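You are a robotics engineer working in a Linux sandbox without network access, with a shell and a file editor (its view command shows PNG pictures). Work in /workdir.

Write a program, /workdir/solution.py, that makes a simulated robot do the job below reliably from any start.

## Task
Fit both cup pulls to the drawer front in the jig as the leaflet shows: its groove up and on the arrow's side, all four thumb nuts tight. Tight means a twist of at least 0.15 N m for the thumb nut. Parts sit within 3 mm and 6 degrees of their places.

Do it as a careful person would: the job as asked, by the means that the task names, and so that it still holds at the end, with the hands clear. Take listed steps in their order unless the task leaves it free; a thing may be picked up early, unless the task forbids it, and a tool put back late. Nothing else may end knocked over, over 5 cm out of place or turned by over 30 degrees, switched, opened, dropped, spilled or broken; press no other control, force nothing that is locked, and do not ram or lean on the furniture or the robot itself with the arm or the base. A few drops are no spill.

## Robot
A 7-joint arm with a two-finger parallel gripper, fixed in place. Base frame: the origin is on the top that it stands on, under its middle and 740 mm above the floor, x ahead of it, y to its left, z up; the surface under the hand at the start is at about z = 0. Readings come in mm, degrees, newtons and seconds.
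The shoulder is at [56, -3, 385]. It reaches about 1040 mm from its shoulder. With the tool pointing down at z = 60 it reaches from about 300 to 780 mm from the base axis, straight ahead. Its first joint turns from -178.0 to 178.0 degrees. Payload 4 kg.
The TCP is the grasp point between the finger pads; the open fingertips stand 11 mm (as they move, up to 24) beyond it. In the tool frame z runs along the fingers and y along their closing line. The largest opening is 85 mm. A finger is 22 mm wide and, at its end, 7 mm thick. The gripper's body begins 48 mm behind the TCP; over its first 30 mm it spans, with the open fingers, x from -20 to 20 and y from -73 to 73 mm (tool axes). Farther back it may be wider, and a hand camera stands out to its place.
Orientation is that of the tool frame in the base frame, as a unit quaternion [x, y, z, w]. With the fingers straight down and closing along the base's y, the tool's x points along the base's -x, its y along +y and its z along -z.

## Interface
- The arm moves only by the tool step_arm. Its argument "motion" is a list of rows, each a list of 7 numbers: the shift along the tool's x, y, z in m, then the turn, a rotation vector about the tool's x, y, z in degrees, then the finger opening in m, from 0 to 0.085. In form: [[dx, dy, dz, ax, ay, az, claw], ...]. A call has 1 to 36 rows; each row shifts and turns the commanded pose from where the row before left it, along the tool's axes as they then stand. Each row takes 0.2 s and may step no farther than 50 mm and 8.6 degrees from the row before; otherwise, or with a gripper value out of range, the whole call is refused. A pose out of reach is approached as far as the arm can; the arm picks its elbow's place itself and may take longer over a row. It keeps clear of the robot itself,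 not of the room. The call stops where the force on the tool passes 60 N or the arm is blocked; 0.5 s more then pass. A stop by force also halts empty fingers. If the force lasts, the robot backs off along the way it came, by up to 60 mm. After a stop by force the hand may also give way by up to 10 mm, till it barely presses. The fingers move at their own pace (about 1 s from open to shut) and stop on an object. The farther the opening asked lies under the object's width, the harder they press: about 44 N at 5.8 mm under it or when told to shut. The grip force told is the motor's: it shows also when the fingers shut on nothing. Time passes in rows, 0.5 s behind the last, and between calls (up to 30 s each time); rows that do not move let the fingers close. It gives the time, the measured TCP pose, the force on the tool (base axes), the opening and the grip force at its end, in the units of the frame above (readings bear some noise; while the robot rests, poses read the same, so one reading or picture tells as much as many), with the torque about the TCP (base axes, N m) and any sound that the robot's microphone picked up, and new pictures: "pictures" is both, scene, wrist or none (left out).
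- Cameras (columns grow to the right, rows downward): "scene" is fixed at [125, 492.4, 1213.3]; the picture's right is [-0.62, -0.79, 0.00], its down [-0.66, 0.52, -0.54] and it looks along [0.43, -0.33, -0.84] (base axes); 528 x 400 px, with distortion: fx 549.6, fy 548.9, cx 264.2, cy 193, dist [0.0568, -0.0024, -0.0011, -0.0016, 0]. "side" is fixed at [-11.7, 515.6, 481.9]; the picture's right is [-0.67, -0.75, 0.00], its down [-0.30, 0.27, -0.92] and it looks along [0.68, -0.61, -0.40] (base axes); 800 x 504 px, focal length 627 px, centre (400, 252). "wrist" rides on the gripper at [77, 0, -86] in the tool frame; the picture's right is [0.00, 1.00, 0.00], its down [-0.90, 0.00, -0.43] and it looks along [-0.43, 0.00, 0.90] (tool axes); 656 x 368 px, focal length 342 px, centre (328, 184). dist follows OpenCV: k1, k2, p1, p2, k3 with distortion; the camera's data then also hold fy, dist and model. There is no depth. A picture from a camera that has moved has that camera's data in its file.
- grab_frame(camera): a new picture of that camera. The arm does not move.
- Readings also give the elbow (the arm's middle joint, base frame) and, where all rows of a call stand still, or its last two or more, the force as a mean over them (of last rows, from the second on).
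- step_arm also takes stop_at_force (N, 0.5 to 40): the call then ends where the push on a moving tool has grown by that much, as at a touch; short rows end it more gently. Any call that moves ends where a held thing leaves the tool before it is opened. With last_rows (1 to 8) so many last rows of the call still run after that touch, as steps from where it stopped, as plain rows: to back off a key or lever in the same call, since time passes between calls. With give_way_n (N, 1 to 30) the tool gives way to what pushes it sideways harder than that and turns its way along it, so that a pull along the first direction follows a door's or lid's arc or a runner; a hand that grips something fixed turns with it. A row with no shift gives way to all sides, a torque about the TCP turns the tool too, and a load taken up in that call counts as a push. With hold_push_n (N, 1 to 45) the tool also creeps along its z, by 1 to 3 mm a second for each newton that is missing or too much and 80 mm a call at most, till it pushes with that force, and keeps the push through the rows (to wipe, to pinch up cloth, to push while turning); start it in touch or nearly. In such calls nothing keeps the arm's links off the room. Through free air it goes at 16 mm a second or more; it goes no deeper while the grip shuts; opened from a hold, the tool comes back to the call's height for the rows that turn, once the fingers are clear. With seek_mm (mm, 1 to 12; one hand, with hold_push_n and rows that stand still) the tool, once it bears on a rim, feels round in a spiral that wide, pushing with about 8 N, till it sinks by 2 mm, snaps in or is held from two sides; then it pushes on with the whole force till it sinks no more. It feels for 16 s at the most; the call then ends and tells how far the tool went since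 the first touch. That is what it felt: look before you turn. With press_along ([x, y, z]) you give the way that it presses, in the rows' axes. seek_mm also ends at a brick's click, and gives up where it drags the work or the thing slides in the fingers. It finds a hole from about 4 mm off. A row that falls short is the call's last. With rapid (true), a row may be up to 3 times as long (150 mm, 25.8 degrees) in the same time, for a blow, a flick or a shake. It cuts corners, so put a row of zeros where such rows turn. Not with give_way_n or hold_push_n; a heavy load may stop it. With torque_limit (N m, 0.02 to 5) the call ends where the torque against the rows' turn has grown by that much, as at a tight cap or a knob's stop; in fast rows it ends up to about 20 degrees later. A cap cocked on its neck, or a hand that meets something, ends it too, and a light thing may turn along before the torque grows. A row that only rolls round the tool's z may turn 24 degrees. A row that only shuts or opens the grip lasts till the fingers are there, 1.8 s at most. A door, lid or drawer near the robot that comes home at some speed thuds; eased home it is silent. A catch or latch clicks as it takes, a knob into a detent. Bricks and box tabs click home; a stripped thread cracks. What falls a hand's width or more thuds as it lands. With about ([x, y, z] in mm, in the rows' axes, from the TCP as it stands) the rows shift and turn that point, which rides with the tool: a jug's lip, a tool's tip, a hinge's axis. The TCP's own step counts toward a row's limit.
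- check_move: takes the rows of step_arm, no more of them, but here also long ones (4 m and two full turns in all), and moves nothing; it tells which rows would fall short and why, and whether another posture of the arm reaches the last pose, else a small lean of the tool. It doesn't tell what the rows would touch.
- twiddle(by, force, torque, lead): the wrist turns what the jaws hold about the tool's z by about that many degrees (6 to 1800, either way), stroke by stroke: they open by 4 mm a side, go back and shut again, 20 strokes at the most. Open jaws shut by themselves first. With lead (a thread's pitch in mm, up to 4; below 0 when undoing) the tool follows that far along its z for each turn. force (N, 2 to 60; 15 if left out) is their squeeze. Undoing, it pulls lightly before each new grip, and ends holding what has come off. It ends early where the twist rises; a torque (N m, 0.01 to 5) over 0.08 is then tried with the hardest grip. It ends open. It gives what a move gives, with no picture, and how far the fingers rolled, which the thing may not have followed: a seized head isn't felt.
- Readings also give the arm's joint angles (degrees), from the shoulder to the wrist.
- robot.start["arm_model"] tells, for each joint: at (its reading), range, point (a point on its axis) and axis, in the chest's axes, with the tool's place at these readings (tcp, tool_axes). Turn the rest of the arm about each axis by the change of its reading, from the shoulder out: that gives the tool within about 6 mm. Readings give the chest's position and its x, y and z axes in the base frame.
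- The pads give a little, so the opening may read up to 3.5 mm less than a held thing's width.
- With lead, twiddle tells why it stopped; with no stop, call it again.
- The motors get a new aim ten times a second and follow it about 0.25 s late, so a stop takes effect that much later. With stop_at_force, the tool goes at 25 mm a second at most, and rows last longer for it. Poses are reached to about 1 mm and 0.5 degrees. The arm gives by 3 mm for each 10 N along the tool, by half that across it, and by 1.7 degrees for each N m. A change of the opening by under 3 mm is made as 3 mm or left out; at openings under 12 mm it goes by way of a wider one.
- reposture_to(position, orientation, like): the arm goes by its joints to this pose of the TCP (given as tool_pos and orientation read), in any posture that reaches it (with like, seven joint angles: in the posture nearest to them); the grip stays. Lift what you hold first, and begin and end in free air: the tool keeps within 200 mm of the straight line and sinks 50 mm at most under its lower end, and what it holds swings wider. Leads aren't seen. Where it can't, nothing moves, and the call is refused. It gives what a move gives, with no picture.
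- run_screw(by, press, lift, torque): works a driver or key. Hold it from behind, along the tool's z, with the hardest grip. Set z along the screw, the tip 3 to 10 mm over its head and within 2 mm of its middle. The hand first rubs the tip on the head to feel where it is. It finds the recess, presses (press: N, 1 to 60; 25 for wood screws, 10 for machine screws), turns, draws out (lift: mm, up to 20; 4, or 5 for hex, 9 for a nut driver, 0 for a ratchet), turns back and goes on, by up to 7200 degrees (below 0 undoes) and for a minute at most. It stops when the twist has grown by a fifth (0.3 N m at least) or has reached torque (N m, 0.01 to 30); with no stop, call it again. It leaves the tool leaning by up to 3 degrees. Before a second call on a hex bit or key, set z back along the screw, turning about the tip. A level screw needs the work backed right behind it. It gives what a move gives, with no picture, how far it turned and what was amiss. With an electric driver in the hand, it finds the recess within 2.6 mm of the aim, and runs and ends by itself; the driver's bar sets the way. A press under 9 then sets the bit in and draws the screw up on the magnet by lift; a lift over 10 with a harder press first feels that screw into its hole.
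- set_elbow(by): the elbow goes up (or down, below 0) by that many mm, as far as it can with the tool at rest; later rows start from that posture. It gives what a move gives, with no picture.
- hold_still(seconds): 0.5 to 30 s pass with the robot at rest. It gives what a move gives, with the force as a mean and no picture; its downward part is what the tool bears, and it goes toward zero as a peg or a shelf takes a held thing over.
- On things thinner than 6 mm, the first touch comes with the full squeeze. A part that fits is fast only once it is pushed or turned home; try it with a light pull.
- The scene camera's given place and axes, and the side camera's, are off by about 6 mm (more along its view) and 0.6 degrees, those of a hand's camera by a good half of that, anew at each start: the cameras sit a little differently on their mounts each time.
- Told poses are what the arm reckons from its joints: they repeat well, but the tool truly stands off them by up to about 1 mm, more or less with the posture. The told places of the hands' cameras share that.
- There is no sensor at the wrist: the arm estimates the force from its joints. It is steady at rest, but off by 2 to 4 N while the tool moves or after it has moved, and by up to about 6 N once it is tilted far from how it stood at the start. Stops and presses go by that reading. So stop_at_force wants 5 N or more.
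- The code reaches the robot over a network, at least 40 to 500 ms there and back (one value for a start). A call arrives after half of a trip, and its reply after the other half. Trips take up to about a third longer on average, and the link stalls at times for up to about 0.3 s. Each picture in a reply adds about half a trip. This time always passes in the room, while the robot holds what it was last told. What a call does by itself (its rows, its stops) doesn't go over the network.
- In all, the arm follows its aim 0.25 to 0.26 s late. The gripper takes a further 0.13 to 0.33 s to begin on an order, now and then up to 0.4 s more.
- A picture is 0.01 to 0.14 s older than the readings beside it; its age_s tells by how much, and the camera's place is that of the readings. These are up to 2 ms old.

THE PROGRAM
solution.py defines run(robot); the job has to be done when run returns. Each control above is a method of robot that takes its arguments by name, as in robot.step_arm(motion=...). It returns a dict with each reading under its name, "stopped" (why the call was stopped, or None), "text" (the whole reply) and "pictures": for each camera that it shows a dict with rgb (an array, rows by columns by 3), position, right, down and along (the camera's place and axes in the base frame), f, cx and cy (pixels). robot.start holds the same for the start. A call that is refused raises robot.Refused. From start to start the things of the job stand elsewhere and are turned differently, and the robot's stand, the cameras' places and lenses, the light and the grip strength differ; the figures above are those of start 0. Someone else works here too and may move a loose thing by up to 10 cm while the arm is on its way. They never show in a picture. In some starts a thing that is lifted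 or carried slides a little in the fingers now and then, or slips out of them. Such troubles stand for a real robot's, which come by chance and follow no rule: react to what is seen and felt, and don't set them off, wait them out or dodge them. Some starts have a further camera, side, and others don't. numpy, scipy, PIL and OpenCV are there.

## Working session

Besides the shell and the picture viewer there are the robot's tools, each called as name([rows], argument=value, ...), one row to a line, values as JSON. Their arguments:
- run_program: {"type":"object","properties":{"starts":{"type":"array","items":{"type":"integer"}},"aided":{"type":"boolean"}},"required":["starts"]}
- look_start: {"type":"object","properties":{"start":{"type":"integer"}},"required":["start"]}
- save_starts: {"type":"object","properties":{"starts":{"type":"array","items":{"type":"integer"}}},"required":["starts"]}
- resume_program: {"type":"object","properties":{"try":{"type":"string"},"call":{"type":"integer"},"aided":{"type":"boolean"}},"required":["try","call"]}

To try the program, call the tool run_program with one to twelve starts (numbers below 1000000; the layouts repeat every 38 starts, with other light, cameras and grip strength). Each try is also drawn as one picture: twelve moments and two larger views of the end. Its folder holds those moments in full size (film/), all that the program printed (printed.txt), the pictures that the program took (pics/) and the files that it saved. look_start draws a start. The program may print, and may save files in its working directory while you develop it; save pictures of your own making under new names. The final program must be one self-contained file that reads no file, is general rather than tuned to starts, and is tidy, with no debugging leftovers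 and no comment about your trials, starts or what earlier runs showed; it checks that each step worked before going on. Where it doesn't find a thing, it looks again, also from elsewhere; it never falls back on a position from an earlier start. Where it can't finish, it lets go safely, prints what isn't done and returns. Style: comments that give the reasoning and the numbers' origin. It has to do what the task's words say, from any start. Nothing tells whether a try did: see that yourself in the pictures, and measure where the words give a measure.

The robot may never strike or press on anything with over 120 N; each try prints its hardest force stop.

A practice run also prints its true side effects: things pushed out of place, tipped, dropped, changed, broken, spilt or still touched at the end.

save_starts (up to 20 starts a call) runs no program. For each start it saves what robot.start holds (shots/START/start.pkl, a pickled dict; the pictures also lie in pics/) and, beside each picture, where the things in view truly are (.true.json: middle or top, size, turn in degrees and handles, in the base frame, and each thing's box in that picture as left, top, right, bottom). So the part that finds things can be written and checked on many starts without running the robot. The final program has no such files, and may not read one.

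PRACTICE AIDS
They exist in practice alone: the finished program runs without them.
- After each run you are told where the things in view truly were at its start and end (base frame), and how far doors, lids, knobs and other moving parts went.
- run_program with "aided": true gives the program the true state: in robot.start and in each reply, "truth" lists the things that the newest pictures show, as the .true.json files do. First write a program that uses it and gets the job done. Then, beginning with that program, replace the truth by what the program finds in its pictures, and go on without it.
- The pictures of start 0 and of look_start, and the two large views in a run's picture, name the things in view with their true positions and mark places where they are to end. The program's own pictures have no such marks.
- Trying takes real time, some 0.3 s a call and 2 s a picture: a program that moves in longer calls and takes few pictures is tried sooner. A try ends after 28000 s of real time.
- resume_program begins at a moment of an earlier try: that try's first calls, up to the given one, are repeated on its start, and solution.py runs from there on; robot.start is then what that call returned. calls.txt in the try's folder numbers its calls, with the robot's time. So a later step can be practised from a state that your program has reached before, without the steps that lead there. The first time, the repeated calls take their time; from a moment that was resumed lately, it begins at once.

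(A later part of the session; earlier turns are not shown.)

```bash
cd /workdir/dev; cat p5*.py p6*.py
```

```text
# ------------------------------------------------------------------ the arm

OPEN = 85.0
# The links' lengths, from the robot's arm model.
SHOULDER = np.array((60.0, 0.0, 385.0))
UPPER_ARM, FOREARM, HAND_LENGTH = 421.0, 314.0, 310.0


def bearing_of(pose):
    return math.degrees(math.atan2(pose[1, 3], pose[0, 3] - SHOULDER[0]))


def roll_of(pose):
    """How far the hand is rolled from the middle of the last joint's range."""
    x_axis, y_axis = (inverse(hand(0, 0, 0, bearing_of(pose))) @ pose)[:2, :2].T
    return math.degrees(math.atan2(x_axis[1] - y_axis[0], x_axis[0] + y_axis[1]))


def lean_of(pose):
    return 180 - tilt_of(pose)


def reachable(pose):
    """Whether the arm gets there with its elbow up.  The elbow's range lets the wrist be 243 to
    735 mm from the shoulder, and the wrist bends by 117 degrees; a margin is kept to each."""
    wrist = carry(pose, (0, 0, -HAND_LENGTH)) - SHOULDER
    span = np.linalg.norm(wrist)
    if not 260 < span < 724:
        return False
    along = wrist / span
    up = np.array((0, 0, 1)) - along * along[2]
    foot = (span ** 2 + UPPER_ARM ** 2 - FOREARM ** 2) / (2 * span)
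    elbow = along * foot + up / np.linalg.norm(up) * math.sqrt(UPPER_ARM ** 2 - foot ** 2)
    bend = math.degrees(math.acos(np.clip((wrist - elbow) @ pose[:3, 2] / FOREARM, -1, 1)))
    return bend < 100 and abs(roll_of(pose)) < 150


@functools.cache
def hand_points(opening):
    """Points that fill the fingers, the gripper's body, the camera and the wrist."""
    bulk = [box((-22, 22), (-73, 73), (-78, -48)), box((45, 100), (-48, 48), (-110, -72))]
    wrist = turned_body(0, 0, *((48, z) for z in range(-80, -330, -20)))
    return np.vstack([*(filled(corners, 4) for corners in finger_boxes(opening)),
                      *(filled(corners, 8) for corners in bulk), wrist])


class Arm:
    """Takes the hand to poses in the base frame.  Rows are steps from the commanded pose,
    which isn't told, so it is tracked here as aim."""

    def __init__(self, robot):
        self.robot = robot
        self.claw = OPEN
        self.note(robot.start)
        self.aim = self.pose

    def note(self, reply):
        self.reply = reply
        self.pose = tool_pose(reply)
        self.width = reply["grip_width"]
        return reply

    def use(self, control, **arguments):
        """Calls a control that leaves the commanded pose where it ends."""
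        self.note(getattr(self.robot, control)(**arguments))
        self.aim = self.pose
        if control == "twiddle":
            self.claw = min(self.width, OPEN)
        return self.reply

    def rows(self, goals, step, swing):
        rows, at = [], self.aim
        for goal in goals:
            distance, angle = apart(at, goal)
            count = max(1, math.ceil(distance / step), math.ceil(angle / swing))
            for pose in [between(at, goal, (k + 1) / count) for k in range(count)]:
                change = inverse(at) @ pose
                row = [*change[:3, 3] / 1000, *rotvec(change), self.claw / 1000]
                rows.append(([float(value) for value in row], pose))
                at = pose
        return rows

    def move(self, *goals, claw=None, step=40.0, still=0, pictures="none", **options):
        """Goes through the goals, step mm a row; tells whether nothing stopped it."""
        self.claw = self.claw if claw is None else float(np.clip(claw, 0, OPEN))
        goals = goals or (self.aim,)
        rows = self.rows([*goals, *[goals[-1]] * still], step, min(8.0, step))
        while rows:
            batch, rows = rows[:36], rows[36:]
            self.note(self.robot.step_arm(motion=[row for row, _ in batch],
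                                          pictures="none" if rows else pictures, **options))
            self.aim = self.pose if "hold_push_n" in options else batch[-1][1]
            # A pose out of reach is approached without a stop.
            if self.reply["stopped"] or max(apart(self.aim, self.pose)) > 6:
                self.aim = self.pose
                return False
        return True

    def straighten(self, goal):
        """Goes by its joints to a pose, with its elbow up and its last joint in mid range."""
        self.use("reposture_to", position=goal[:3, 3].tolist(),
                 orientation=Rotation.from_matrix(goal[:3, :3]).as_quat().tolist(),
                 like=[bearing_of(goal), 20, 0, 100, 0, 35, -roll_of(goal)])

    def rest(self, trust):
        """Draws the tracked aim towards the pose read in free air.  A stop leaves it up to 2 mm
        off, whereas each reading has a chance part of 0.2 mm, so it goes only part of the way."""
        self.aim = between(self.aim, self.pose, trust)

    def settle(self, goal):
        """Stands finely at a pose.  The motors ignore changes of about a millimetre, so each
        correction goes by way of a point 4 mm higher."""
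        for trust in (0.7, 0.5, 0.4, 0.3):
            if not self.move(raised(goal, 4), goal, still=1):
                return False
            self.rest(trust)
            if beside_by(self.pose, goal) < 0.35 and apart(self.pose, goal)[1] < 0.25:
                break
        return True

    def grip(self, opening):
        self.move(claw=opening, still=1)
        return self.width


# ------------------------------------------------------------------ the kinds of parts

# The tool's pose in the part's frame, the width between the pads, the opening to come with,
# how far back along the tool the way in begins, and how much this grip is disliked.
Grip = namedtuple("Grip", "pose width opening back cost")


class Kind:
    """What the job knows of a kind of part, besides its name, convex bodies, edges and grips.

    distance: from how far it fits well into a picture; least: how many edge samples must agree
    tilt_error: how far a fit may err in tilt
    slide: how far it may shift along and turn about the tool's axes between the flat pads
    home: its y and z in the jig; lead_in: how far above home it first meets its seat
    short: how far above home it is let go; press: how far past that the hand aims, to feel it
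    entered: how far above its aim it may stay and still be let go
    play: how far it may be seen off home along, across, upward, in tilt and in yaw
    drops: rolls about its x at which it may be let go on the mat, each with the roll it keeps
    """
    short, press = 0.0, 4.0
    slide = (2, 0.2, 2, 0.5, 3, 0.3)
    drops = [(0, 0)]

    @property
    def points(self):
        return np.vstack(self.bodies)

    def aspects(self, pose):
        """The poses in which the part is the same to the hand."""
        return [pose]

    def has_colour(self, view, pose):
        """Whether seven tenths of what is seen within its outline have its colour."""
        votes = colour_map(view, self.colour)
        net, total = (cover(view, v, self.bodies[:2], pose)[0] for v in (votes, np.abs(votes)))
        return net > 0.4 * total

    def fit(self, views, guesses, spread, reaches=NEAR, axes=None, sure=0.5):
        """The pose that agrees best with the pictures, or None if none does well enough."""
        fits = [fit_pose(views, self.edges, guess, spread, reaches, axes) for guess in guesses]
        for pose, share, count in sorted(fits, key=lambda found: -found[1] * found[2]):
            if (share > sure and count >= self.least * len(views)
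                    and all(self.has_colour(view, pose) for view in views)):
                return pose
        return None

    def levelled(self, views, pose):
        """A part that seems level within the fit's error is taken to be so, and fitted anew."""
        if tilt_of(pose) > self.tilt_error:
            return pose
        return fit_pose(views, self.edges, flat(*pose[:3, 3], yaw_of(pose)), (1, 1, 1, 0, 0, 1))[0]


class Pull(Kind):
    name, bodies = "pull", [PLATE, CUP, *PULL_STUDS]
    edges, colour = map(staticmethod, (pull_edges, is_copper))
    distance, least, tilt_error = 235.0, 40, 2.0
    home, lead_in, entered = (0.0, POCKET_Z), 3.0, 1.8
    # Its pocket leaves it 1 mm along and 0.5 mm across; on the rim it would tilt by 1.6 degrees.
    play = (2.0, 1.3, 1.8, 1.5, 1.2)
    # Loose it lies on its dome, on its back and studs, on its lip, or on its studs.
    rolls = (25, 48, 113, -90, -126)
    drops = [(25, 25), (48, 48), (0, 25), (-25, 25), (113, 113), (-90, -90)]

    def __init__(self):
        self.grips = []
        # By the plate's long edges, near the fingertips so that the palm clears the studs.
        for yaw, lean in itertools.product((0, 180), range(-35, 36, 5)):
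            for along, inset, cost in ((0, 9, 0), (0, 16, 15), (-18, 16, 30), (18, 16, 30)):
                if (inset == 9 or abs(lean) <= 20) and (along == 0 or abs(lean) <= 10):
                    pose = hand(along, 0, -1.5, yaw, lean) @ shift(z=-inset)
                    self.grips.append(Grip(pose, 42, 56, 40, cost))
        # By both studs from outside, with the fingers' lowest corner a little over the plate.
        for yaw, lean, aside, (over, past, cost) in itertools.product(
                (-90, 90), range(-90, 91, 10), (0, -6, 6), ((3, 12, 40), (3, 4, 50), (12, 8, 55))):
            sin, cos = abs(math.sin(math.radians(lean))), math.cos(math.radians(lean))
            height = over + (11 + abs(aside)) * sin + past * cos
            if height < STUD_LENGTH - 4:
                pose = hand(0, STUD_Y, height, yaw, lean) @ shift(aside, 0, past - tip_length(69))
                self.grips.append(Grip(pose, 69, 81, 35, cost + 2 * abs(aside)))

    def find(self, view, level):
        stances = [shift(z=level + REST_Z), shift(z=level + POCKET_Z),
                   *(resting(turn(x=roll), PULL, level + MAT_Z) for roll in self.rolls)]
        stances = [turn(z=yaw) @ pose for pose in stances for yaw in range(0, 360, 10)]
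        return find_by_colour(view, self, stances, (4, 4, 4, 10, 5, 5))


class Front(Kind):
    name, bodies, edges = "drawer front", [FRONT], staticmethod(front_edges)
    distance, least, tilt_error = 330.0, 50, 1.5
    home, lead_in, entered = (STUD_Y - HOLE_Y, FRONT_Z), STUD_LENGTH, 3.0
    play = (3.0, 3.0, 2.5, 2.5, 1.5)
    # Across its width, with the fingertips 1 mm short of its painted face.
    grips = [Grip(hand(along, 0, 4, yaw, lean), FRONT_WIDTH, 74, 30, abs(along))
             for along in (0, -20, 20) for yaw in (0, 180) for lean in (0, -12, 12, -24, 24)]

    def has_colour(self, view, pose):
        """The table and the jig are wood as well; its groove and holes are proof enough."""
        return True

    def find(self, view, level):
        return find_front(view, (level + 30, level + 75))


class Disc(Kind):
    """A round part.  It is taken across its rim: the hand leans off its axis, the fingertips
    reach to a depth past the rim's middle, and the pads may stand aside of it."""
    distance, least, tilt_error = 190.0, 20, 6.0
    slide = (0.3, 0.1, 2, 0.2, 2, 0.2)

    def __init__(self):
        self.width, self.grips = round(np.ptp(self.points[:, 0])), []
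        for lean, flip, aside, (rank, depth) in itertools.product(
                self.leans, (0, 180), (0, -4, 4, -7, 7), enumerate(self.depths)):
            pose = (hand(0, 0, -self.rim / 2, -90, lean) @ turn(z=flip)
                    @ shift(aside, 0, depth - tip_length(self.width)))
            self.grips.append(Grip(pose, self.width, self.width + 9, depth + self.rim / 2 + 12,
                                   15 * rank + 5 * abs(aside) + min(lean, 30)))

    def aspects(self, pose):
        """All round its axis, from where its x is level."""
        level = -math.degrees(math.atan2(pose[2, 0], pose[2, 1])) if tilt_of(pose) else 0.0
        return [pose @ turn(z=level + yaw) for yaw in range(0, 360, 15)]


class Washer(Disc):
    name, bodies, edges = "washer", [WASHER], staticmethod(washer_edges)
    rim, depths, leans = WASHER_THICK, (4.0, 2.7, 1.4, 0.0), (0, 10, 20, 30)
    home, lead_in, entered = (STUD_Y, FRONT_Z + WASHER_THICK), STUD_Z - FRONT_Z, 8.0
    # The fingertips reach below it, so it falls the last bit, guided by the stud.
    short, press = 4.5, 0.0
    # Beside its stud it would be 11 mm off.
    play = (7.0, 7.0, 3.5, 10.0, 360.0)

    def has_colour(self, view, pose):
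        colours = colours_at(view, carry(pose, circle(0, 0, 0, 6.0, ANY)[:, :3]))
        return np.sum(is_steel(colours) | view.glaring(colours)) > 0.7 * len(colours)

    def find(self, view, level):
        """In deep shadow half of the samples agree by chance, so more than that must."""
        found = []
        for z in level + WASHER_THICK + np.array((RAIL_Z, MAT_Z - 4, FRONT_Z)):
            for spot in washer_spots(view, z):
                pose = self.fit([view], [flat(*spot, z)], (3, 3, 6, 0, 0, 0), NEAR[1:], sure=0.62)
                if pose is not None and not any(view.in_line(pose, other) for other in found):
                    found.append(pose)
        return found


class Nut(Disc):
    name, bodies = "thumb nut", [NUT_HEAD, NUT_COLLAR]
    edges, colour = map(staticmethod, (nut_edges, is_brass))
    rim, depths, leans = 9.0, (5.5, 2.5, 0.5), (0, 10, 20, *range(30, 181, 15))
    home, lead_in = (STUD_Y, FRONT_Z + WASHER_THICK + NUT_THICK), STUD_Z - FRONT_Z - WASHER_THICK
    # Its bore takes 7.5 mm of the stud before the thread begins.  Once 3 mm down it stays
    # there, for it might lift all with it.
    short, entered = lead_in - 7.5, 4.5
    play = (9.0, 9.0, 9.5, 10.0, 360.0)
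    # It rights itself from up to 30 degrees, and keeps on its side from 72 to 116.
    drops = [(0, 0), (20, 0), (90, 90), (105, 90)]

    def find(self, view, level):
        tilts = [turn(), turn(x=180), *(turn(z=yaw) @ turn(x=roll) for roll in (45, 90, 135)
                                        for yaw in range(0, 360, 30))]
        stances = [resting(pose, self.points, level + floor)
                   for floor in (MAT_Z, FRONT_Z + WASHER_THICK) for pose in tilts]
        return find_by_colour(view, self, stances, (3, 3, 4, 12, 12, 0))


PULLS, FRONTS, WASHERS, NUTS = KINDS = Pull(), Front(), Washer(), Nut()


class Place(namedtuple("Place", "kind x")):
    """Where along the jig a part belongs."""

    def pose(self, jig):
        return jig @ shift(self.x, *self.kind.home)

    def __str__(self):
        return f"the {self.kind.name} at {self.x:+.0f} mm along the jig"


# In the leaflet's order.
PLACES = [*(Place(PULLS, x) for x in POCKETS), FRONT_PLACE := Place(FRONTS, 0.0),
          *(Place(WASHERS, x) for x in STUDS), *(Place(NUTS, x) for x in STUDS)]


class Room:
    """A height map of what stands on the table, in cells of 2 mm."""
    CORNER, CELL, SIZE = np.array((0.0, -600.0)), 2.0, 600

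    def __init__(self, jig):
        self.jig = jig
        self.places = np.stack(np.meshgrid(*self.CORNER[:, None]
                                           + self.CELL * np.arange(self.SIZE)), -1)
        # The leaflet stands at least 50 mm off a long edge of the mat and leans away from it.
        across = (self.places - jig[:2, 3]) @ jig[:2, 1] - MAT[:, 1].mean()
        self.height = np.float32(jig[2, 3] + np.clip(2 * (np.abs(across) - 210), 0, 270))
        self.grown = {}
        self.add(jig, [MAT, JIG_BASE])
        for x in POCKETS:
            self.add(jig @ shift(x, 0, POCKET_Z), CRADLE)

    def cells(self, points):
        cells = np.round((points[..., :2] - self.CORNER) / self.CELL)
        return np.clip(cells, 0, self.SIZE - 1).astype(np.int32)

    def cover(self, where, top):
        self.height[where] = np.maximum(self.height[where], top)
        self.grown = {}

    def footprint(self, points):
        mask = np.zeros(self.height.shape, np.uint8)
        return cv2.fillConvexPoly(mask, cv2.convexHull(self.cells(points)), 1) > 0

    def add(self, pose, bodies):
        for body in bodies:
            points = carry(pose, body)
            self.cover(self.footprint(points), points[:, 2].max())

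    def add_rails(self, views, part):
        """Takes all on the mat that is coloured in every view, but for the part, as a rail."""
        top = self.jig[2, 3] + RAIL_Z
        where = self.footprint(carry(self.jig, MAT * (0.97, 0.93, 1)))
        points = np.column_stack([self.places[where], np.full(where.sum(), top)])
        coloured, grey = np.zeros((2, len(points)), bool)
        for view in views:
            view.hide(part)
            pixels = view.project(points)
            seen = view.usable(pixels)
            columns, rows = np.round(pixels[seen]).astype(int).T
            warm = sum(hues(view.smooth[rows, columns])) > 0.35
            coloured[seen] |= warm
            grey[seen] |= ~warm
        where[where] = coloured & ~grey
        self.cover(where, top)

    def gap(self, points, margin):
        """How far the points are above all that lies within the margin beside them."""
        if margin not in self.grown:
            size = 2 * round(margin / self.CELL) + 1
            disc = cv2.getStructuringElement(cv2.MORPH_ELLIPSE, (size, size))
            self.grown[margin] = cv2.dilate(self.height, disc)
        columns, rows = self.cells(points).T
        return np.min(points[:, 2] - self.grown[margin][rows, columns])

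    def hidden(self, pose, eye):
        """The share of a ring of 9 mm round a spot that the eye can't see."""
        ring = circle(*pose[:3, 3], 9, ANY, 8)[:, :3]
        sights = ring + np.linspace(0.04, 0.5, 40)[:, None, None] * (eye - ring)
        columns, rows = np.moveaxis(self.cells(sights), -1, 0)
        return np.mean((sights[..., 2] < self.height[rows, columns]).any(0))

    def strain(self, part, grip, margins=()):
        """What it costs to have the hand at a part with this grip; infinite if it can't be.
        Each margin that the hand doesn't keep adds to it."""
        tool = part @ grip.pose
        if lean_of(tool) > 50 or not reachable(tool):
            return math.inf
        way_in = [tool @ shift(z=-grip.back * share) for share in (0, 0.3, 0.6, 1)]
        if not reachable(way_in[-1]) or not reachable(raised(tool, 70)):
            return math.inf
        points = np.vstack([carry(tool, hand_points(grip.width)),
                            *(carry(pose, hand_points(grip.opening)) for pose in way_in)])
        # A touch of about 1 mm is within what the map can tell, and the way in is guarded.
        if self.gap(points, 0) < -1.5:
            return math.inf
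        tight = 5 * (self.gap(points, 2) < -0.7) + sum(self.gap(points, m) < -1 for m in margins)
        return lean_of(tool) + 0.15 * abs(roll_of(tool)) + 12 * tight

    def spare_poses(self, kind):
        """Poses on the free strip of the mat in which a part may be let go, each with the pose
        that it then takes."""
        floor, points = self.jig[2, 3] + MAT_Z, filled(kind.points, 8) * (1, 1, 0)
        for x, yaw in itertools.product((-110, 0, 110), range(0, 360, 45)):
            spot = self.jig @ flat(x, 112, MAT_Z, yaw)
            if self.gap(carry(spot, points), 20) > -5:
                for let_go, lying in kind.drops:
                    yield (resting(spot @ turn(x=let_go), kind.points, floor + 3),
                           resting(spot @ turn(x=lying), kind.points, floor))

    def best_end(self, grip, ends):
        """Of poses that each have a cost, the cheapest to be at with a grip, and its full cost."""
        return min(((cost + self.strain(end, grip), end) for cost, end in ends),
                   key=lambda way: way[0], default=(math.inf, None))

    def best_way(self, kind, pose, ends):
        """The least strained way to take a part and bring it to one of the ends: the part's
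        aspect, the grip and the end."""
        takes = [(grip.cost + lean, part, grip) for part in kind.aspects(pose)
                 for grip in kind.grips if (lean := lean_of(part @ grip.pose)) <= 50]
        least, way, onward = math.inf, None, {}
        for floor, part, grip in sorted(takes, key=lambda take: take[0]):
            if floor >= least:
                break
            cost = grip.cost + self.strain(part, grip, (4, 8))
            if cost < least:
                if id(grip) not in onward:
                    onward[id(grip)] = self.best_end(grip, ends)
                rest, end = onward[id(grip)]
                if cost + rest < least:
                    least, way = cost + rest, (part, grip, end)
        return way

    def plan(self, kind, pose, home):
        """The first move of the shortest way home, and whether it is the last.  A part that
        lies askew or in a corner is laid on the mat in better stances, to be taken anew."""
        ends = [(0, end) for end in kind.aspects(home)]
        for regrips in range(3):
            if regrips:
                onward = [(grip.cost + self.best_end(grip, ends)[0], grip) for grip in kind.grips]
                onward = [(cost, grip) for cost, grip in onward if cost < math.inf]
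                ends = [(min((cost + self.strain(lying, grip) for cost, grip in onward),
                             default=math.inf) + apart(let_go, lying)[1], let_go)
                        for let_go, lying in self.spare_poses(kind)]
                ends = [(cost, end) for cost, end in ends if cost < math.inf]
            if way := self.best_way(kind, pose, ends):
                return *way, not regrips
        return None
```

```bash
cd /workdir/dev; cat p7*.py p8*.py
```

```text
# ------------------------------------------------------------------ looking and getting about

class Setback(Exception):
    """A step went wrong in a way that another try may mend."""


# A part in the hand: its kind, the grip, and the tool's pose in its frame.
Held = namedtuple("Held", "kind grip tool")

# Spots in the jig's frame for the camera to sweep: along the mat, then round about it.
ALONG_MAT = [(x, 20, MAT_Z) for x in (265, 90, -90, -265)]
ROUND_ABOUT = [(x, y, MAT_Z) for y, xs in ((-110, (-350, -180, 0, 180, 350)),
                                           (130, (350, 180, 0, -180, -350))) for x in xs]


class Bench:
    """Knows where the kit's things are, keeps that up to date and takes the hand round them."""

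    def __init__(self, robot):
        self.arm = Arm(robot)
        self.mount, self.balance = NOMINAL_MOUNT, np.ones(3)
        self.jig, self.held, self.rests = None, None, []
        self.loose = {kind: [] for kind in KINDS}
        self.fitted = {}

    def room(self, without=None):
        room = Room(self.jig)
        for rest in self.rests:
            room.add(rest, CRADLE)
        for kind, pose in [*((place.kind, pose) for place, pose in self.fitted.items()),
                           *((kind, pose) for kind in KINDS for pose in self.loose[kind])]:
            if pose is not without:
                room.add(pose, kind.bodies)
        return room

    def move(self, *goals, **options):
        """A move through free air, which nothing should stop."""
        if not self.arm.move(*goals, **options):
            raise Setback(f"a move fell short ({self.arm.reply['stopped'] or 'out of reach'})")

    def look(self, *goals, **options):
        """A picture at the end of a move, once the arm has come to rest."""
        self.move(*goals, still=2, pictures="wrist", **options)
        self.arm.rest(0.5)
        return View(self.arm.reply, self.mount, self.balance)

    def go(self, goal, claw=None):
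        """Goes to a pose, no higher than clears all that is known, and looks from there."""
        arm, room = self.arm, self.room()
        # An elbow that has swung far out stays there, and the last joint then runs out of range.
        if abs(arm.reply["joint angles"][2]) > 50:
            arm.move(raised(arm.pose, 130), step=25)
            arm.straighten(arm.pose)
        # Halfway the hand has the mean roll, so it never turns through the last joint's end.
        half = (roll_of(goal) - roll_of(arm.aim)) / 2
        middle = between(arm.aim @ turn(z=half), goal @ turn(z=-half), 0.5)
        distance, angle = apart(arm.aim, middle)
        shares = np.linspace(0, 1, 2 + int(max(distance / 22, angle / 7)))
        way = [*(between(arm.aim, middle, share) for share in shares[:-1]),
               *(between(middle, goal, share) for share in shares)]
        points, clear = np.vstack([hand_points(round(arm.width)), hand_points(OPEN)]), 25
        if self.held:
            load = carry(inverse(self.held.tool), filled(self.held.kind.points, 6))
            points, clear = np.vstack([hand_points(self.held.grip.width), load]), 14
        least = np.array([pose[2, 3] + clear - room.gap(carry(pose, points), 14) for pose in way])
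        least[[0, -1]] = np.maximum(least[[0, -1]], (arm.aim[2, 3], goal[2, 3]))
        # It climbs and sinks by 45 degrees at most, since the arm cuts sharper corners.
        along = np.array([beside_by(pose, goal) for pose in way])
        heights = np.max(least - np.abs(along - along[:, None]), 1)
        heights = np.maximum(heights, min(arm.aim[2, 3], goal[2, 3]))
        way = [raised(pose, z - pose[2, 3]) for pose, z in zip(way, heights)]
        if heights[0] > arm.aim[2, 3] + 1:
            self.move(way[0], step=25)
        return self.look(*way[1:], way[-1], goal, claw=claw, step=32)

    def viewpoints(self, pose, distance, asides):
        """Tool poses within reach that look at a spot, each with a cost: the hand should be
        upright, at that distance, and as far aside as first asked."""
        for further, lean, (rank, aside) in itertools.product((0, 30, 70, 130), range(-30, 56, 5),
                                                              enumerate(asides)):
            far, tool = distance + further, hand(0, 0, 0, bearing_of(pose), lean)
            # A little above the picture's middle, which keeps the spot clear of the fingers.
            spot = carry(tool @ self.mount, (aside * far, -0.1 * far, far))
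            tool = shift(*pose[:3, 3] - spot) @ tool
            if reachable(tool):
                yield abs(lean) + further + 20 * rank, tool

    def look_from(self, viewpoints):
        room = self.room()
        for _, tool in sorted(viewpoints, key=lambda viewpoint: viewpoint[0]):
            if room.gap(carry(tool, hand_points(OPEN)), 14) > 26:
                return self.go(tool, OPEN)
        return None

    def look_at(self, pose, distance):
        return self.look_from(self.viewpoints(pose, distance, [0]))

    def look_closely(self, part, distance, earlier):
        """Looks at a part past all that may hide it, and 36 degrees off the earlier views."""
        room, viewpoints = self.room(without=part), []
        for cost, tool in self.viewpoints(part, distance, (-0.35, 0.35, 0)):
            eye = (tool @ self.mount)[:3, 3]
            for view in earlier:
                parallax = np.linalg.norm(eye - view.camera[:3, 3]) / distance
                cost += 2 * max(36 - math.degrees(parallax), 0)
            viewpoints.append((cost + 150 * max(room.hidden(part, eye) - 0.25, 0), tool))
        return self.look_from(viewpoints)

    def overlook(self):
        """Pictures from high above the leaflet: over the middle of the arm's reach, then round
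        about it."""
        above = hand(600, 0, 380, lean=25)
        self.move(raised(self.arm.pose, max(above[2, 3] - self.arm.pose[2, 3], 0)))
        self.arm.straighten(above)
        for x, y in ((0, 0), (80, 130), (80, -130), (-70, -200), (-70, 200), (180, 0)):
            yield self.look(shift(x, y) @ above, claw=OPEN)

    def find_jig(self):
        for view in self.overlook():
            self.jig = find_jig(view)
            if self.jig is not None:
                return view
        raise Setback("the jig isn't to be seen")

    def follow_jig(self):
        """The jig stands loose.  If it has been shifted, all that is in it has gone along."""
        front = self.fitted.get(FRONT_PLACE)
        old, edges = (self.jig, JIG_EDGES) if front is None else (front, front_edges)

        def guesses():
            yield old
            for view in self.overlook():
                for pose in [find_jig(view)] if front is None else find_front(view, [FRONT_Z]):
                    if pose is not None:
                        yield (shift(*(pose - old)[:2, 3]) @ old
                               @ turn(z=wrap(yaw_of(pose) - yaw_of(old), 180)))

        for guess in guesses():
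            views = [view for x in (-100, 100) if (view := self.look_at(guess @ shift(x), 230))]
            for view, (place, pose) in itertools.product(views, self.fitted.items()):
                if front is None or isinstance(place.kind, Disc):
                    view.hide(carry(guess @ inverse(old) @ pose, place.kind.points), 1)
            new, share, _ = fit_pose(views, edges, guess, (4, 4, 0, 0, 0, 1.5), FAR)
            if share > 0.55:
                if beside_by(new, old) > 2 or apart(new, old)[1] > 1:
                    change = new @ inverse(old)
                    self.jig = change @ self.jig
                    self.fitted = {place: change @ pose for place, pose in self.fitted.items()}
                return

    def calibrate(self, first):
        """The camera sits some mm off its told place, more than the parts' play.  Its true
        mount and the jig's pose are fitted together to the jig's blocks, seen from seven poses."""
        x, y, z = self.jig[:3, 3]
        tools = [hand(x, y, z + 200), *(hand(x, y, z + 150, yaw) for yaw in (-90, 0, 90)),
                 *(hand(x + by, y, z + 125, lean=35) for by in (-75, 75))]
        replies = []
        for tool in filter(reachable, tools):
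            self.look(tool)
            replies.append(self.arm.reply)
        views = [first, *(View(reply, margin=8) for reply in replies)]

        def mount(values):
            return frame(values[:3]) @ NOMINAL_MOUNT @ frame(turn=values[3:6])

        def jig(values):
            return self.jig @ frame(values[6:9], values[9:])

        def placer(view):
            return lambda values: inverse(view.tool @ mount(values)) @ jig(values)

        values, support = fit([(view, JIG_EDGES, placer(view)) for view in views],
                              (3, 3, 5, 0.5, 0.5, 0.5, 4, 4, 6, 0.03, 0.03, 1), (18, 14, *FAR))
        in_sight, agree = np.sum(support, 0)
        if agree < 0.6 * in_sight or len(views) < 5:
            raise Setback("the pictures of the jig don't agree")
        self.mount, self.jig = mount(values), jig(values)
        # The mat beside the jig is grey, which gives the white balance.
        beside_jig = carry(self.jig, box([side * x for side in (-1, 1) for x in range(170, 200, 5)],
                                         range(-30, 31, 5), (MAT_Z,)))
        grey = np.median(np.vstack([colours_at(view, beside_jig) for view in views]), 0)
        self.balance = grey.mean() / grey
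        side = arrow_side([View(reply, self.mount, self.balance) for reply in replies], self.jig)
        if not side:
            raise Setback("the jig's arrow isn't to be seen")
        self.jig = self.jig @ turn(z=90 - 90 * side)

    def scan(self, kind, view):
        """Brings the list of a kind's loose parts up to date with a picture."""
        if view is None:
            return []
        for place, pose in self.fitted.items():
            if place.kind is kind:
                view.hide(carry(pose, kind.points))
        found = kind.find(view, self.jig[2, 3])
        self.loose[kind] = found + [pose for pose in self.loose[kind] if not view.shows(pose)
                                    and all(beside_by(pose, other) > 15 for other in found)]
        if kind is PULLS:
            # The jig's own cradles look the same, only higher.
            known = [*self.rests, *(self.jig @ shift(x) for x in (*POCKETS, 0))]
            self.rests += [rest for rest in find_rests(view, self.jig[2, 3] + REST_Z)
                           if all(beside_by(rest, other) > 70 for other in known)]
        return found

    def survey(self):
        self.calibrate(self.find_jig())
        for spot in ALONG_MAT:
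            view = self.look_at(self.jig @ shift(*spot), 310)
            for kind in KINDS:
                self.scan(kind, view)

    def hints(self, kind, near):
        """Where loose parts may lie: where they were last seen, the nearest first, and then
        wherever one turns up as the camera sweeps the table."""
        tried = []
        for spot in (None, *ALONG_MAT, *ROUND_ABOUT):
            if spot:
                self.scan(kind, self.look_at(self.jig @ shift(*spot), 270))
            while untried := [pose for pose in self.loose[kind]
                              if all(beside_by(pose, other) > 8 for other in tried)]:
                tried.append(min(untried, key=lambda pose: beside_by(pose, near) + tilt_of(pose)))
                yield tried[-1]

    def measure(self, kind, hint):
        """The pose of the loose part near a hint, and the two views that it was fitted to.  If
        a pair of views doesn't show it, a further one is taken from elsewhere."""
        views, guesses = [], [hint, raised(hint, -5)]
        for farther in (1.0, 1.0, 1.2, 0.9):
            view = self.look_closely(hint, farther * kind.distance, views)
            if view is None:
                break
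            views.append(view)
            near = [pose for pose in self.scan(kind, view) if beside_by(pose, hint) < 40]
            if near:
                # One view tells the line of sight well, but hardly the height.
                hint = min(near, key=lambda pose: beside_by(pose, hint))
                guesses += [view.along_sight(hint, rise) for rise in (0, -6, 6, -12, 12)]
            if len(views) > 1:
                pose = kind.fit(views[-2:], guesses, (3, 3, 4, 5, 5, 3), FAR[1:], sure=0.55)
                if pose is not None:
                    self.forget(kind, pose)
                    self.loose[kind].append(pose)
                    return pose, views[-2:]
        self.forget(kind, hint)
        return None, []

    def forget(self, kind, pose):
        self.loose[kind] = [other for other in self.loose[kind] if beside_by(other, pose) > 12]

    def sits(self, place, pose, views):
        """Whether a part is at its place.  A pull's play is so small that it is compared with
        the jig's blocks in the same pictures."""
        jig = self.jig
        if place.kind is PULLS and beside_by(pose, place.pose(jig)) < 8:
            for view in views:
                view.hide(carry(pose, PULL), 1)
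            jig = fit_pose(views, JIG_EDGES, jig, (1, 1, 1, 0.2, 0.2, 0.3))[0]
        off = inverse(place.pose(jig)) @ pose
        misses = (abs(off[0, 3]), abs(off[1, 3]), off[2, 3], tilt_of(off), abs(yaw_of(off)))
        return off[2, 3] > -5 and all(np.less(misses, place.kind.play))

    def doubt(self, place):
        """Has a fitted part measured anew."""
        if place in self.fitted:
            self.loose[place.kind].append(self.fitted.pop(place))


# ------------------------------------------------------------------ the job

TRIES = 6         # at each step
MOVES = 5         # of a part in one try: a nut that lies upside down needs three
TOUCH = 6.0       # N; the arm's estimate of the force is off by up to 4 N
TWIST = 0.25      # N m; the task's 0.15, and 0.1 by which the arm's estimate may be off


class Job:
    def __init__(self, robot):
        self.bench = Bench(robot)
        self.arm = self.bench.arm
        self.tight, self.tried_again = set(), set()

    # -------------------------------------------------------------- taking a part

    def reach_for(self, kind, pose, tool, grip):
        """Brings the open fingers round a part; gives how far the tool stands off its aim."""
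        bench, arm = self.bench, self.arm
        before = tool @ shift(z=-grip.back)
        view = bench.go(before, grip.opening)
        # A last look from close by, since it may have been moved while the arm was on its way.
        seen = kind.fit([view], [pose], (2, 2, 0, 0, 0, 2), FAR[1:], flat(*pose[:3, 3]))
        if seen is None or beside_by(seen, pose) > 3:
            raise Setback(f"the {kind.name} is no longer where it was")
        tool = shift(*(seen - pose)[:3, 3]) @ tool
        arm.move(tool @ shift(z=2 - grip.back), tool, step=5, still=1, stop_at_force=TOUCH)
        off = (inverse(tool) @ arm.pose)[:3, 3]
        if off[2] < -2:
            bench.move(before, step=8)
            raise Setback(f"the fingers met something on their way to the {kind.name}")
        return off

    def take(self, kind, pose, part, grip):
        bench, arm = self.bench, self.arm
        off = self.reach_for(kind, pose, part @ grip.pose, grip)
        # The pads give by up to 3.5 mm.
        if not -4 < arm.grip(0) - grip.width < 2:
            arm.grip(grip.opening)
            bench.move(arm.pose @ shift(z=-grip.back), step=8)
            raise Setback(f"the fingers didn't close on the {kind.name} as meant")
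        bench.forget(kind, pose)
        # The fingers have centred it between them.
        bench.held = Held(kind, grip, grip.pose @ shift(off[0], 0, off[2]))
        bench.move(raised(arm.aim, 12), step=4)

    def has_slipped_out(self):
        return self.arm.width < self.bench.held.grip.width - 6

    def check_hold(self, view=None):
        """Makes sure of the held part and, with a picture, measures how it lies in the hand.
        Between flat pads it can only slide along them and turn about the closing line."""
        bench, held = self.bench, self.bench.held
        if self.has_slipped_out():
            raise Setback(f"the {held.kind.name} has slipped out of the fingers")
        if view:
            guess = view.tool @ inverse(held.tool)
            axes = shift(*(guess - view.tool)[:3, 3]) @ view.tool
            pose = held.kind.fit([view], [guess], held.kind.slide, FAR, axes)
            if pose is not None and view.tells_apart(pose, guess, held.kind.points):
                bench.held = held._replace(tool=inverse(pose) @ view.tool)
            view.hide(carry(view.tool @ inverse(bench.held.tool), held.kind.points))

    # -------------------------------------------------------------- putting it down

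    def let_go(self):
        """Opens the fingers and draws them back the way they came."""
        bench, held = self.bench, self.bench.held
        bench.loose[held.kind].append(self.arm.pose @ inverse(held.tool))
        self.arm.grip(held.grip.opening)
        bench.held = None
        bench.move(self.arm.pose @ shift(z=-held.grip.back), step=8)

    def lower(self, spot):
        """Brings the held part down on the mat."""
        bench = self.bench
        self.check_hold(bench.go(raised(spot @ bench.held.tool, 16)))
        self.arm.move(raised(spot @ bench.held.tool, -6), step=3, stop_at_force=TOUCH)

    def seat_of(self, place, view):
        """Where a part's home is, from what it is to go on.  That was measured before; a fit
        from right above it is finer, if the held part doesn't hide too much."""
        bench, kind = self.bench, place.kind
        z = place.pose(bench.jig)[2, 3]
        if kind is PULLS:
            jig, share, _ = fit_pose([view], JIG_EDGES, bench.jig, (2, 2, 0, 0, 0, 0.2), FAR)
            return place.pose(jig if share > 0.6 else bench.jig)
        if kind is FRONTS:
            studs = np.vstack([carry(bench.fitted[Place(PULLS, x)],
                                     box((STUD_X, -STUD_X), (STUD_Y,), (0,))) for x in POCKETS])
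            along = np.array(STUDS) @ studs
            yaw = math.degrees(math.atan2(along[1], along[0]))
            return flat(*studs.mean(0)[:2], z, yaw) @ shift(y=-HOLE_Y)
        if kind is WASHERS:
            hole = carry(bench.fitted[FRONT_PLACE], (place.x, HOLE_Y, 0))
            mark, edges = flat(*hole[:2], bench.jig[2, 3] + STUD_Z), stud_edges
        else:
            # Against its washer the stud hardly shows, but the washer is centred within 0.5 mm.
            washer = bench.fitted[Place(WASHERS, place.x)]
            mark, edges = flat(*washer[:2, 3], z - NUT_THICK), washer_edges
            view.hide(carry(mark, STUD_OVER_WASHER), 2)
        seen, share, count = fit_pose([view], edges, mark, (2, 2, 0, 0, 0, 0), FAR[1:])
        return flat(*(seen if share > 0.55 and count > 12 else mark)[:2, 3], z)

    def insert(self, place, end):
        """Lowers the held part into its seat, and feels for the way in if it catches."""
        bench, arm, kind = self.bench, self.arm, place.kind
        caught = kind.lead_in - kind.short
        for _ in range(3):
            # High enough for the camera to see the seat past the part.
            view = bench.go(raised(end @ bench.held.tool, caught + 25))
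            self.check_hold(view)
            seat = raised(self.seat_of(place, view), kind.short)
            end = min(kind.aspects(seat), key=lambda aspect: apart(aspect, end)[1])
            tool = end @ bench.held.tool
            if not arm.settle(raised(tool, caught + 4)):
                raise Setback(f"the way to {place} is barred")
            arm.move(raised(tool, -kind.press), step=2, stop_at_force=TOUCH)
            self.check_hold()
            # It may catch at the stud's tip and again further down.
            before = math.inf
            while 1.8 < (high := arm.pose[2, 3] - tool[2, 3]) < before - 2:
                before = high
                arm.move(still=2, hold_push_n=TOUCH, seek_mm=3,
                         press_along=(-arm.pose[2, :3]).tolist())
                self.check_hold()
            if high < kind.entered:
                return
            bench.move(raised(arm.pose, 10), step=4)
        raise Setback(f"{place} doesn't go in")

    def next_move(self, place):
        """The nearest loose part that can be brought on towards a place, and how; None once a
        part is seen to sit there."""
        bench, kind = self.bench, place.kind
        home = place.pose(bench.jig)
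        for hint in itertools.islice(bench.hints(kind, home), 16):
            found, views = bench.measure(kind, hint)
            if found is None:
                continue
            pose = kind.levelled(views, found)
            if bench.sits(place, found, views):
                bench.forget(kind, found)
                bench.fitted[place] = pose
                return None
            room = bench.room(without=found)
            room.add_rails(views, carry(pose, kind.points))
            if way := room.plan(kind, pose, raised(home, kind.short)):
                return pose, *way
        raise Setback(f"no loose {kind.name} can be found and taken")

    def fit_part(self, place):
        for _ in range(MOVES):
            move = self.next_move(place)
            if move is None:
                return
            pose, part, grip, end, last = move
            self.take(place.kind, pose, part, grip)
            if last:
                self.insert(place, end)
            else:
                self.lower(end)
            self.let_go()
        raise Setback(f"{place} doesn't come to sit right")

    # -------------------------------------------------------------- tightening

    def twist(self, place):
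        """Turns a nut on its stud until it resists; tells whether that was with twist enough."""
        bench, arm = self.bench, self.arm
        nut, grip = bench.fitted[place], NUTS.grips[0]
        # A stroke rolls the hand by 150 degrees.  It begins half of that off the middle of the
        # last joint's range, or else the elbow swings far out and drags the work about.
        start = hand(*carry(nut, grip.pose[:3, 3]), bearing_of(nut) + 75)
        self.reach_for(NUTS, nut, start, grip)
        start = arm.aim
        # As far as the thread has to go, and two turns to spare.
        left = 720 + 360 * max(nut[2, 3] - place.pose(bench.jig)[2, 3], 0) / PITCH
        while True:
            reply = arm.use("twiddle", by=float(min(left, 900)), lead=PITCH, torque=TWIST)
            left -= max(reply["fingers rolled"], 100)
            if reply["stopped"] or left < 30:
                break
            start = raised(start, arm.pose[2, 3] - start[2, 3])
            bench.move(start @ turn(z=75), start, still=1)
        arm.grip(grip.opening + 2)
        bench.move(raised(arm.pose, grip.back), step=8)
        # With a weak grip the fingers slip first, and the reply tells at what twist.
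        slip = re.search(r"at about ([\d.]+) N m", reply["stopped"] or "")
        return "torque asked" in (reply["stopped"] or "") or bool(slip and float(slip[1]) > 0.21)

    def tighten(self, place):
        """A nut is tight if it resists and is down on its washer; higher up it would be jammed."""
        bench = self.bench
        resists = self.twist(place)
        bench.doubt(place)
        self.fit_part(place)
        if not resists or bench.fitted[place][2, 3] > place.pose(bench.jig)[2, 3] + 2.5:
            raise Setback(f"{place} hasn't come tight")
        self.tight.add(place)

    # -------------------------------------------------------------- the whole

    def free_hand(self):
        """A part still held is laid on the mat; one that is lost is sought where it fell."""
        bench, held = self.bench, self.bench.held
        if held and self.has_slipped_out():
            bench.loose[held.kind].append(flat(*self.arm.pose[:2, 3], bench.jig[2, 3] + REST_Z))
            bench.held = None
        elif held:
            room = bench.room()
            ends = [(3 * tilt_of(lying) + apart(end, lying)[1], end)
                    for end, lying in room.spare_poses(held.kind)]
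            cost, end = room.best_end(held.grip, ends)
            if cost == math.inf:
                raise Setback(f"there is no room to lay the {held.kind.name} down")
            self.lower(end)
            self.let_go()
            # A front that didn't go on may have met a pull that is askew, or upset it.
            if held.kind is FRONTS:
                for x in POCKETS:
                    bench.doubt(Place(PULLS, x))

    def steps_left(self):
        """In the leaflet's order.  The later nuts draw the parts together, which may ease the
        earlier ones, so those are tried once more."""
        for place in PLACES:
            if place not in self.bench.fitted:
                yield self.fit_part, place
            if place.kind is NUTS and place not in self.tight:
                yield self.tighten, place
        for place in PLACES[-4:-1]:
            if place not in self.tried_again:
                yield self.try_again, place

    def try_again(self, place):
        self.tight.discard(place)
        self.tried_again.add(place)

    def survey(self):
        for _ in range(TRIES):
            try:
                return self.bench.survey()
            except Setback as setback:
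                print(f"Setback: {setback}.")
        raise Setback("the kit isn't to be made out")

    def work(self):
        self.survey()
        failures, upset = Counter(), False
        while step := next(self.steps_left(), None):
            action, place = step
            try:
                if upset:
                    self.free_hand()
                    self.bench.follow_jig()
                    upset = False
                else:
                    action(place)
            except Setback as setback:
                print(f"Setback: {setback}.")
                failures[step] += 1
                if failures[step] == TRIES:
                    raise Setback(f"{TRIES} tries have failed") from None
                upset = True


def run(robot):
    job = Job(robot)
    try:
        job.work()
        print("Done.")
    except (Setback, robot.Refused) as trouble:
        print(f"Stopped: {trouble}.")
        with contextlib.suppress(Setback, robot.Refused):
            job.free_hand()
        left = Counter(place.kind.name for place in PLACES if place not in job.bench.fitted)
        print("Not done:", *(f"{count} x {name} to fit," for name, count in left.items()),
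              f"{len(STUDS) - len(job.tight)} x thumb nut to tighten.")
    job.arm.grip(OPEN if job.bench.held else job.arm.claw)
    job.arm.move(raised(job.arm.pose, max(250 - job.arm.pose[2, 3], 0)))
```

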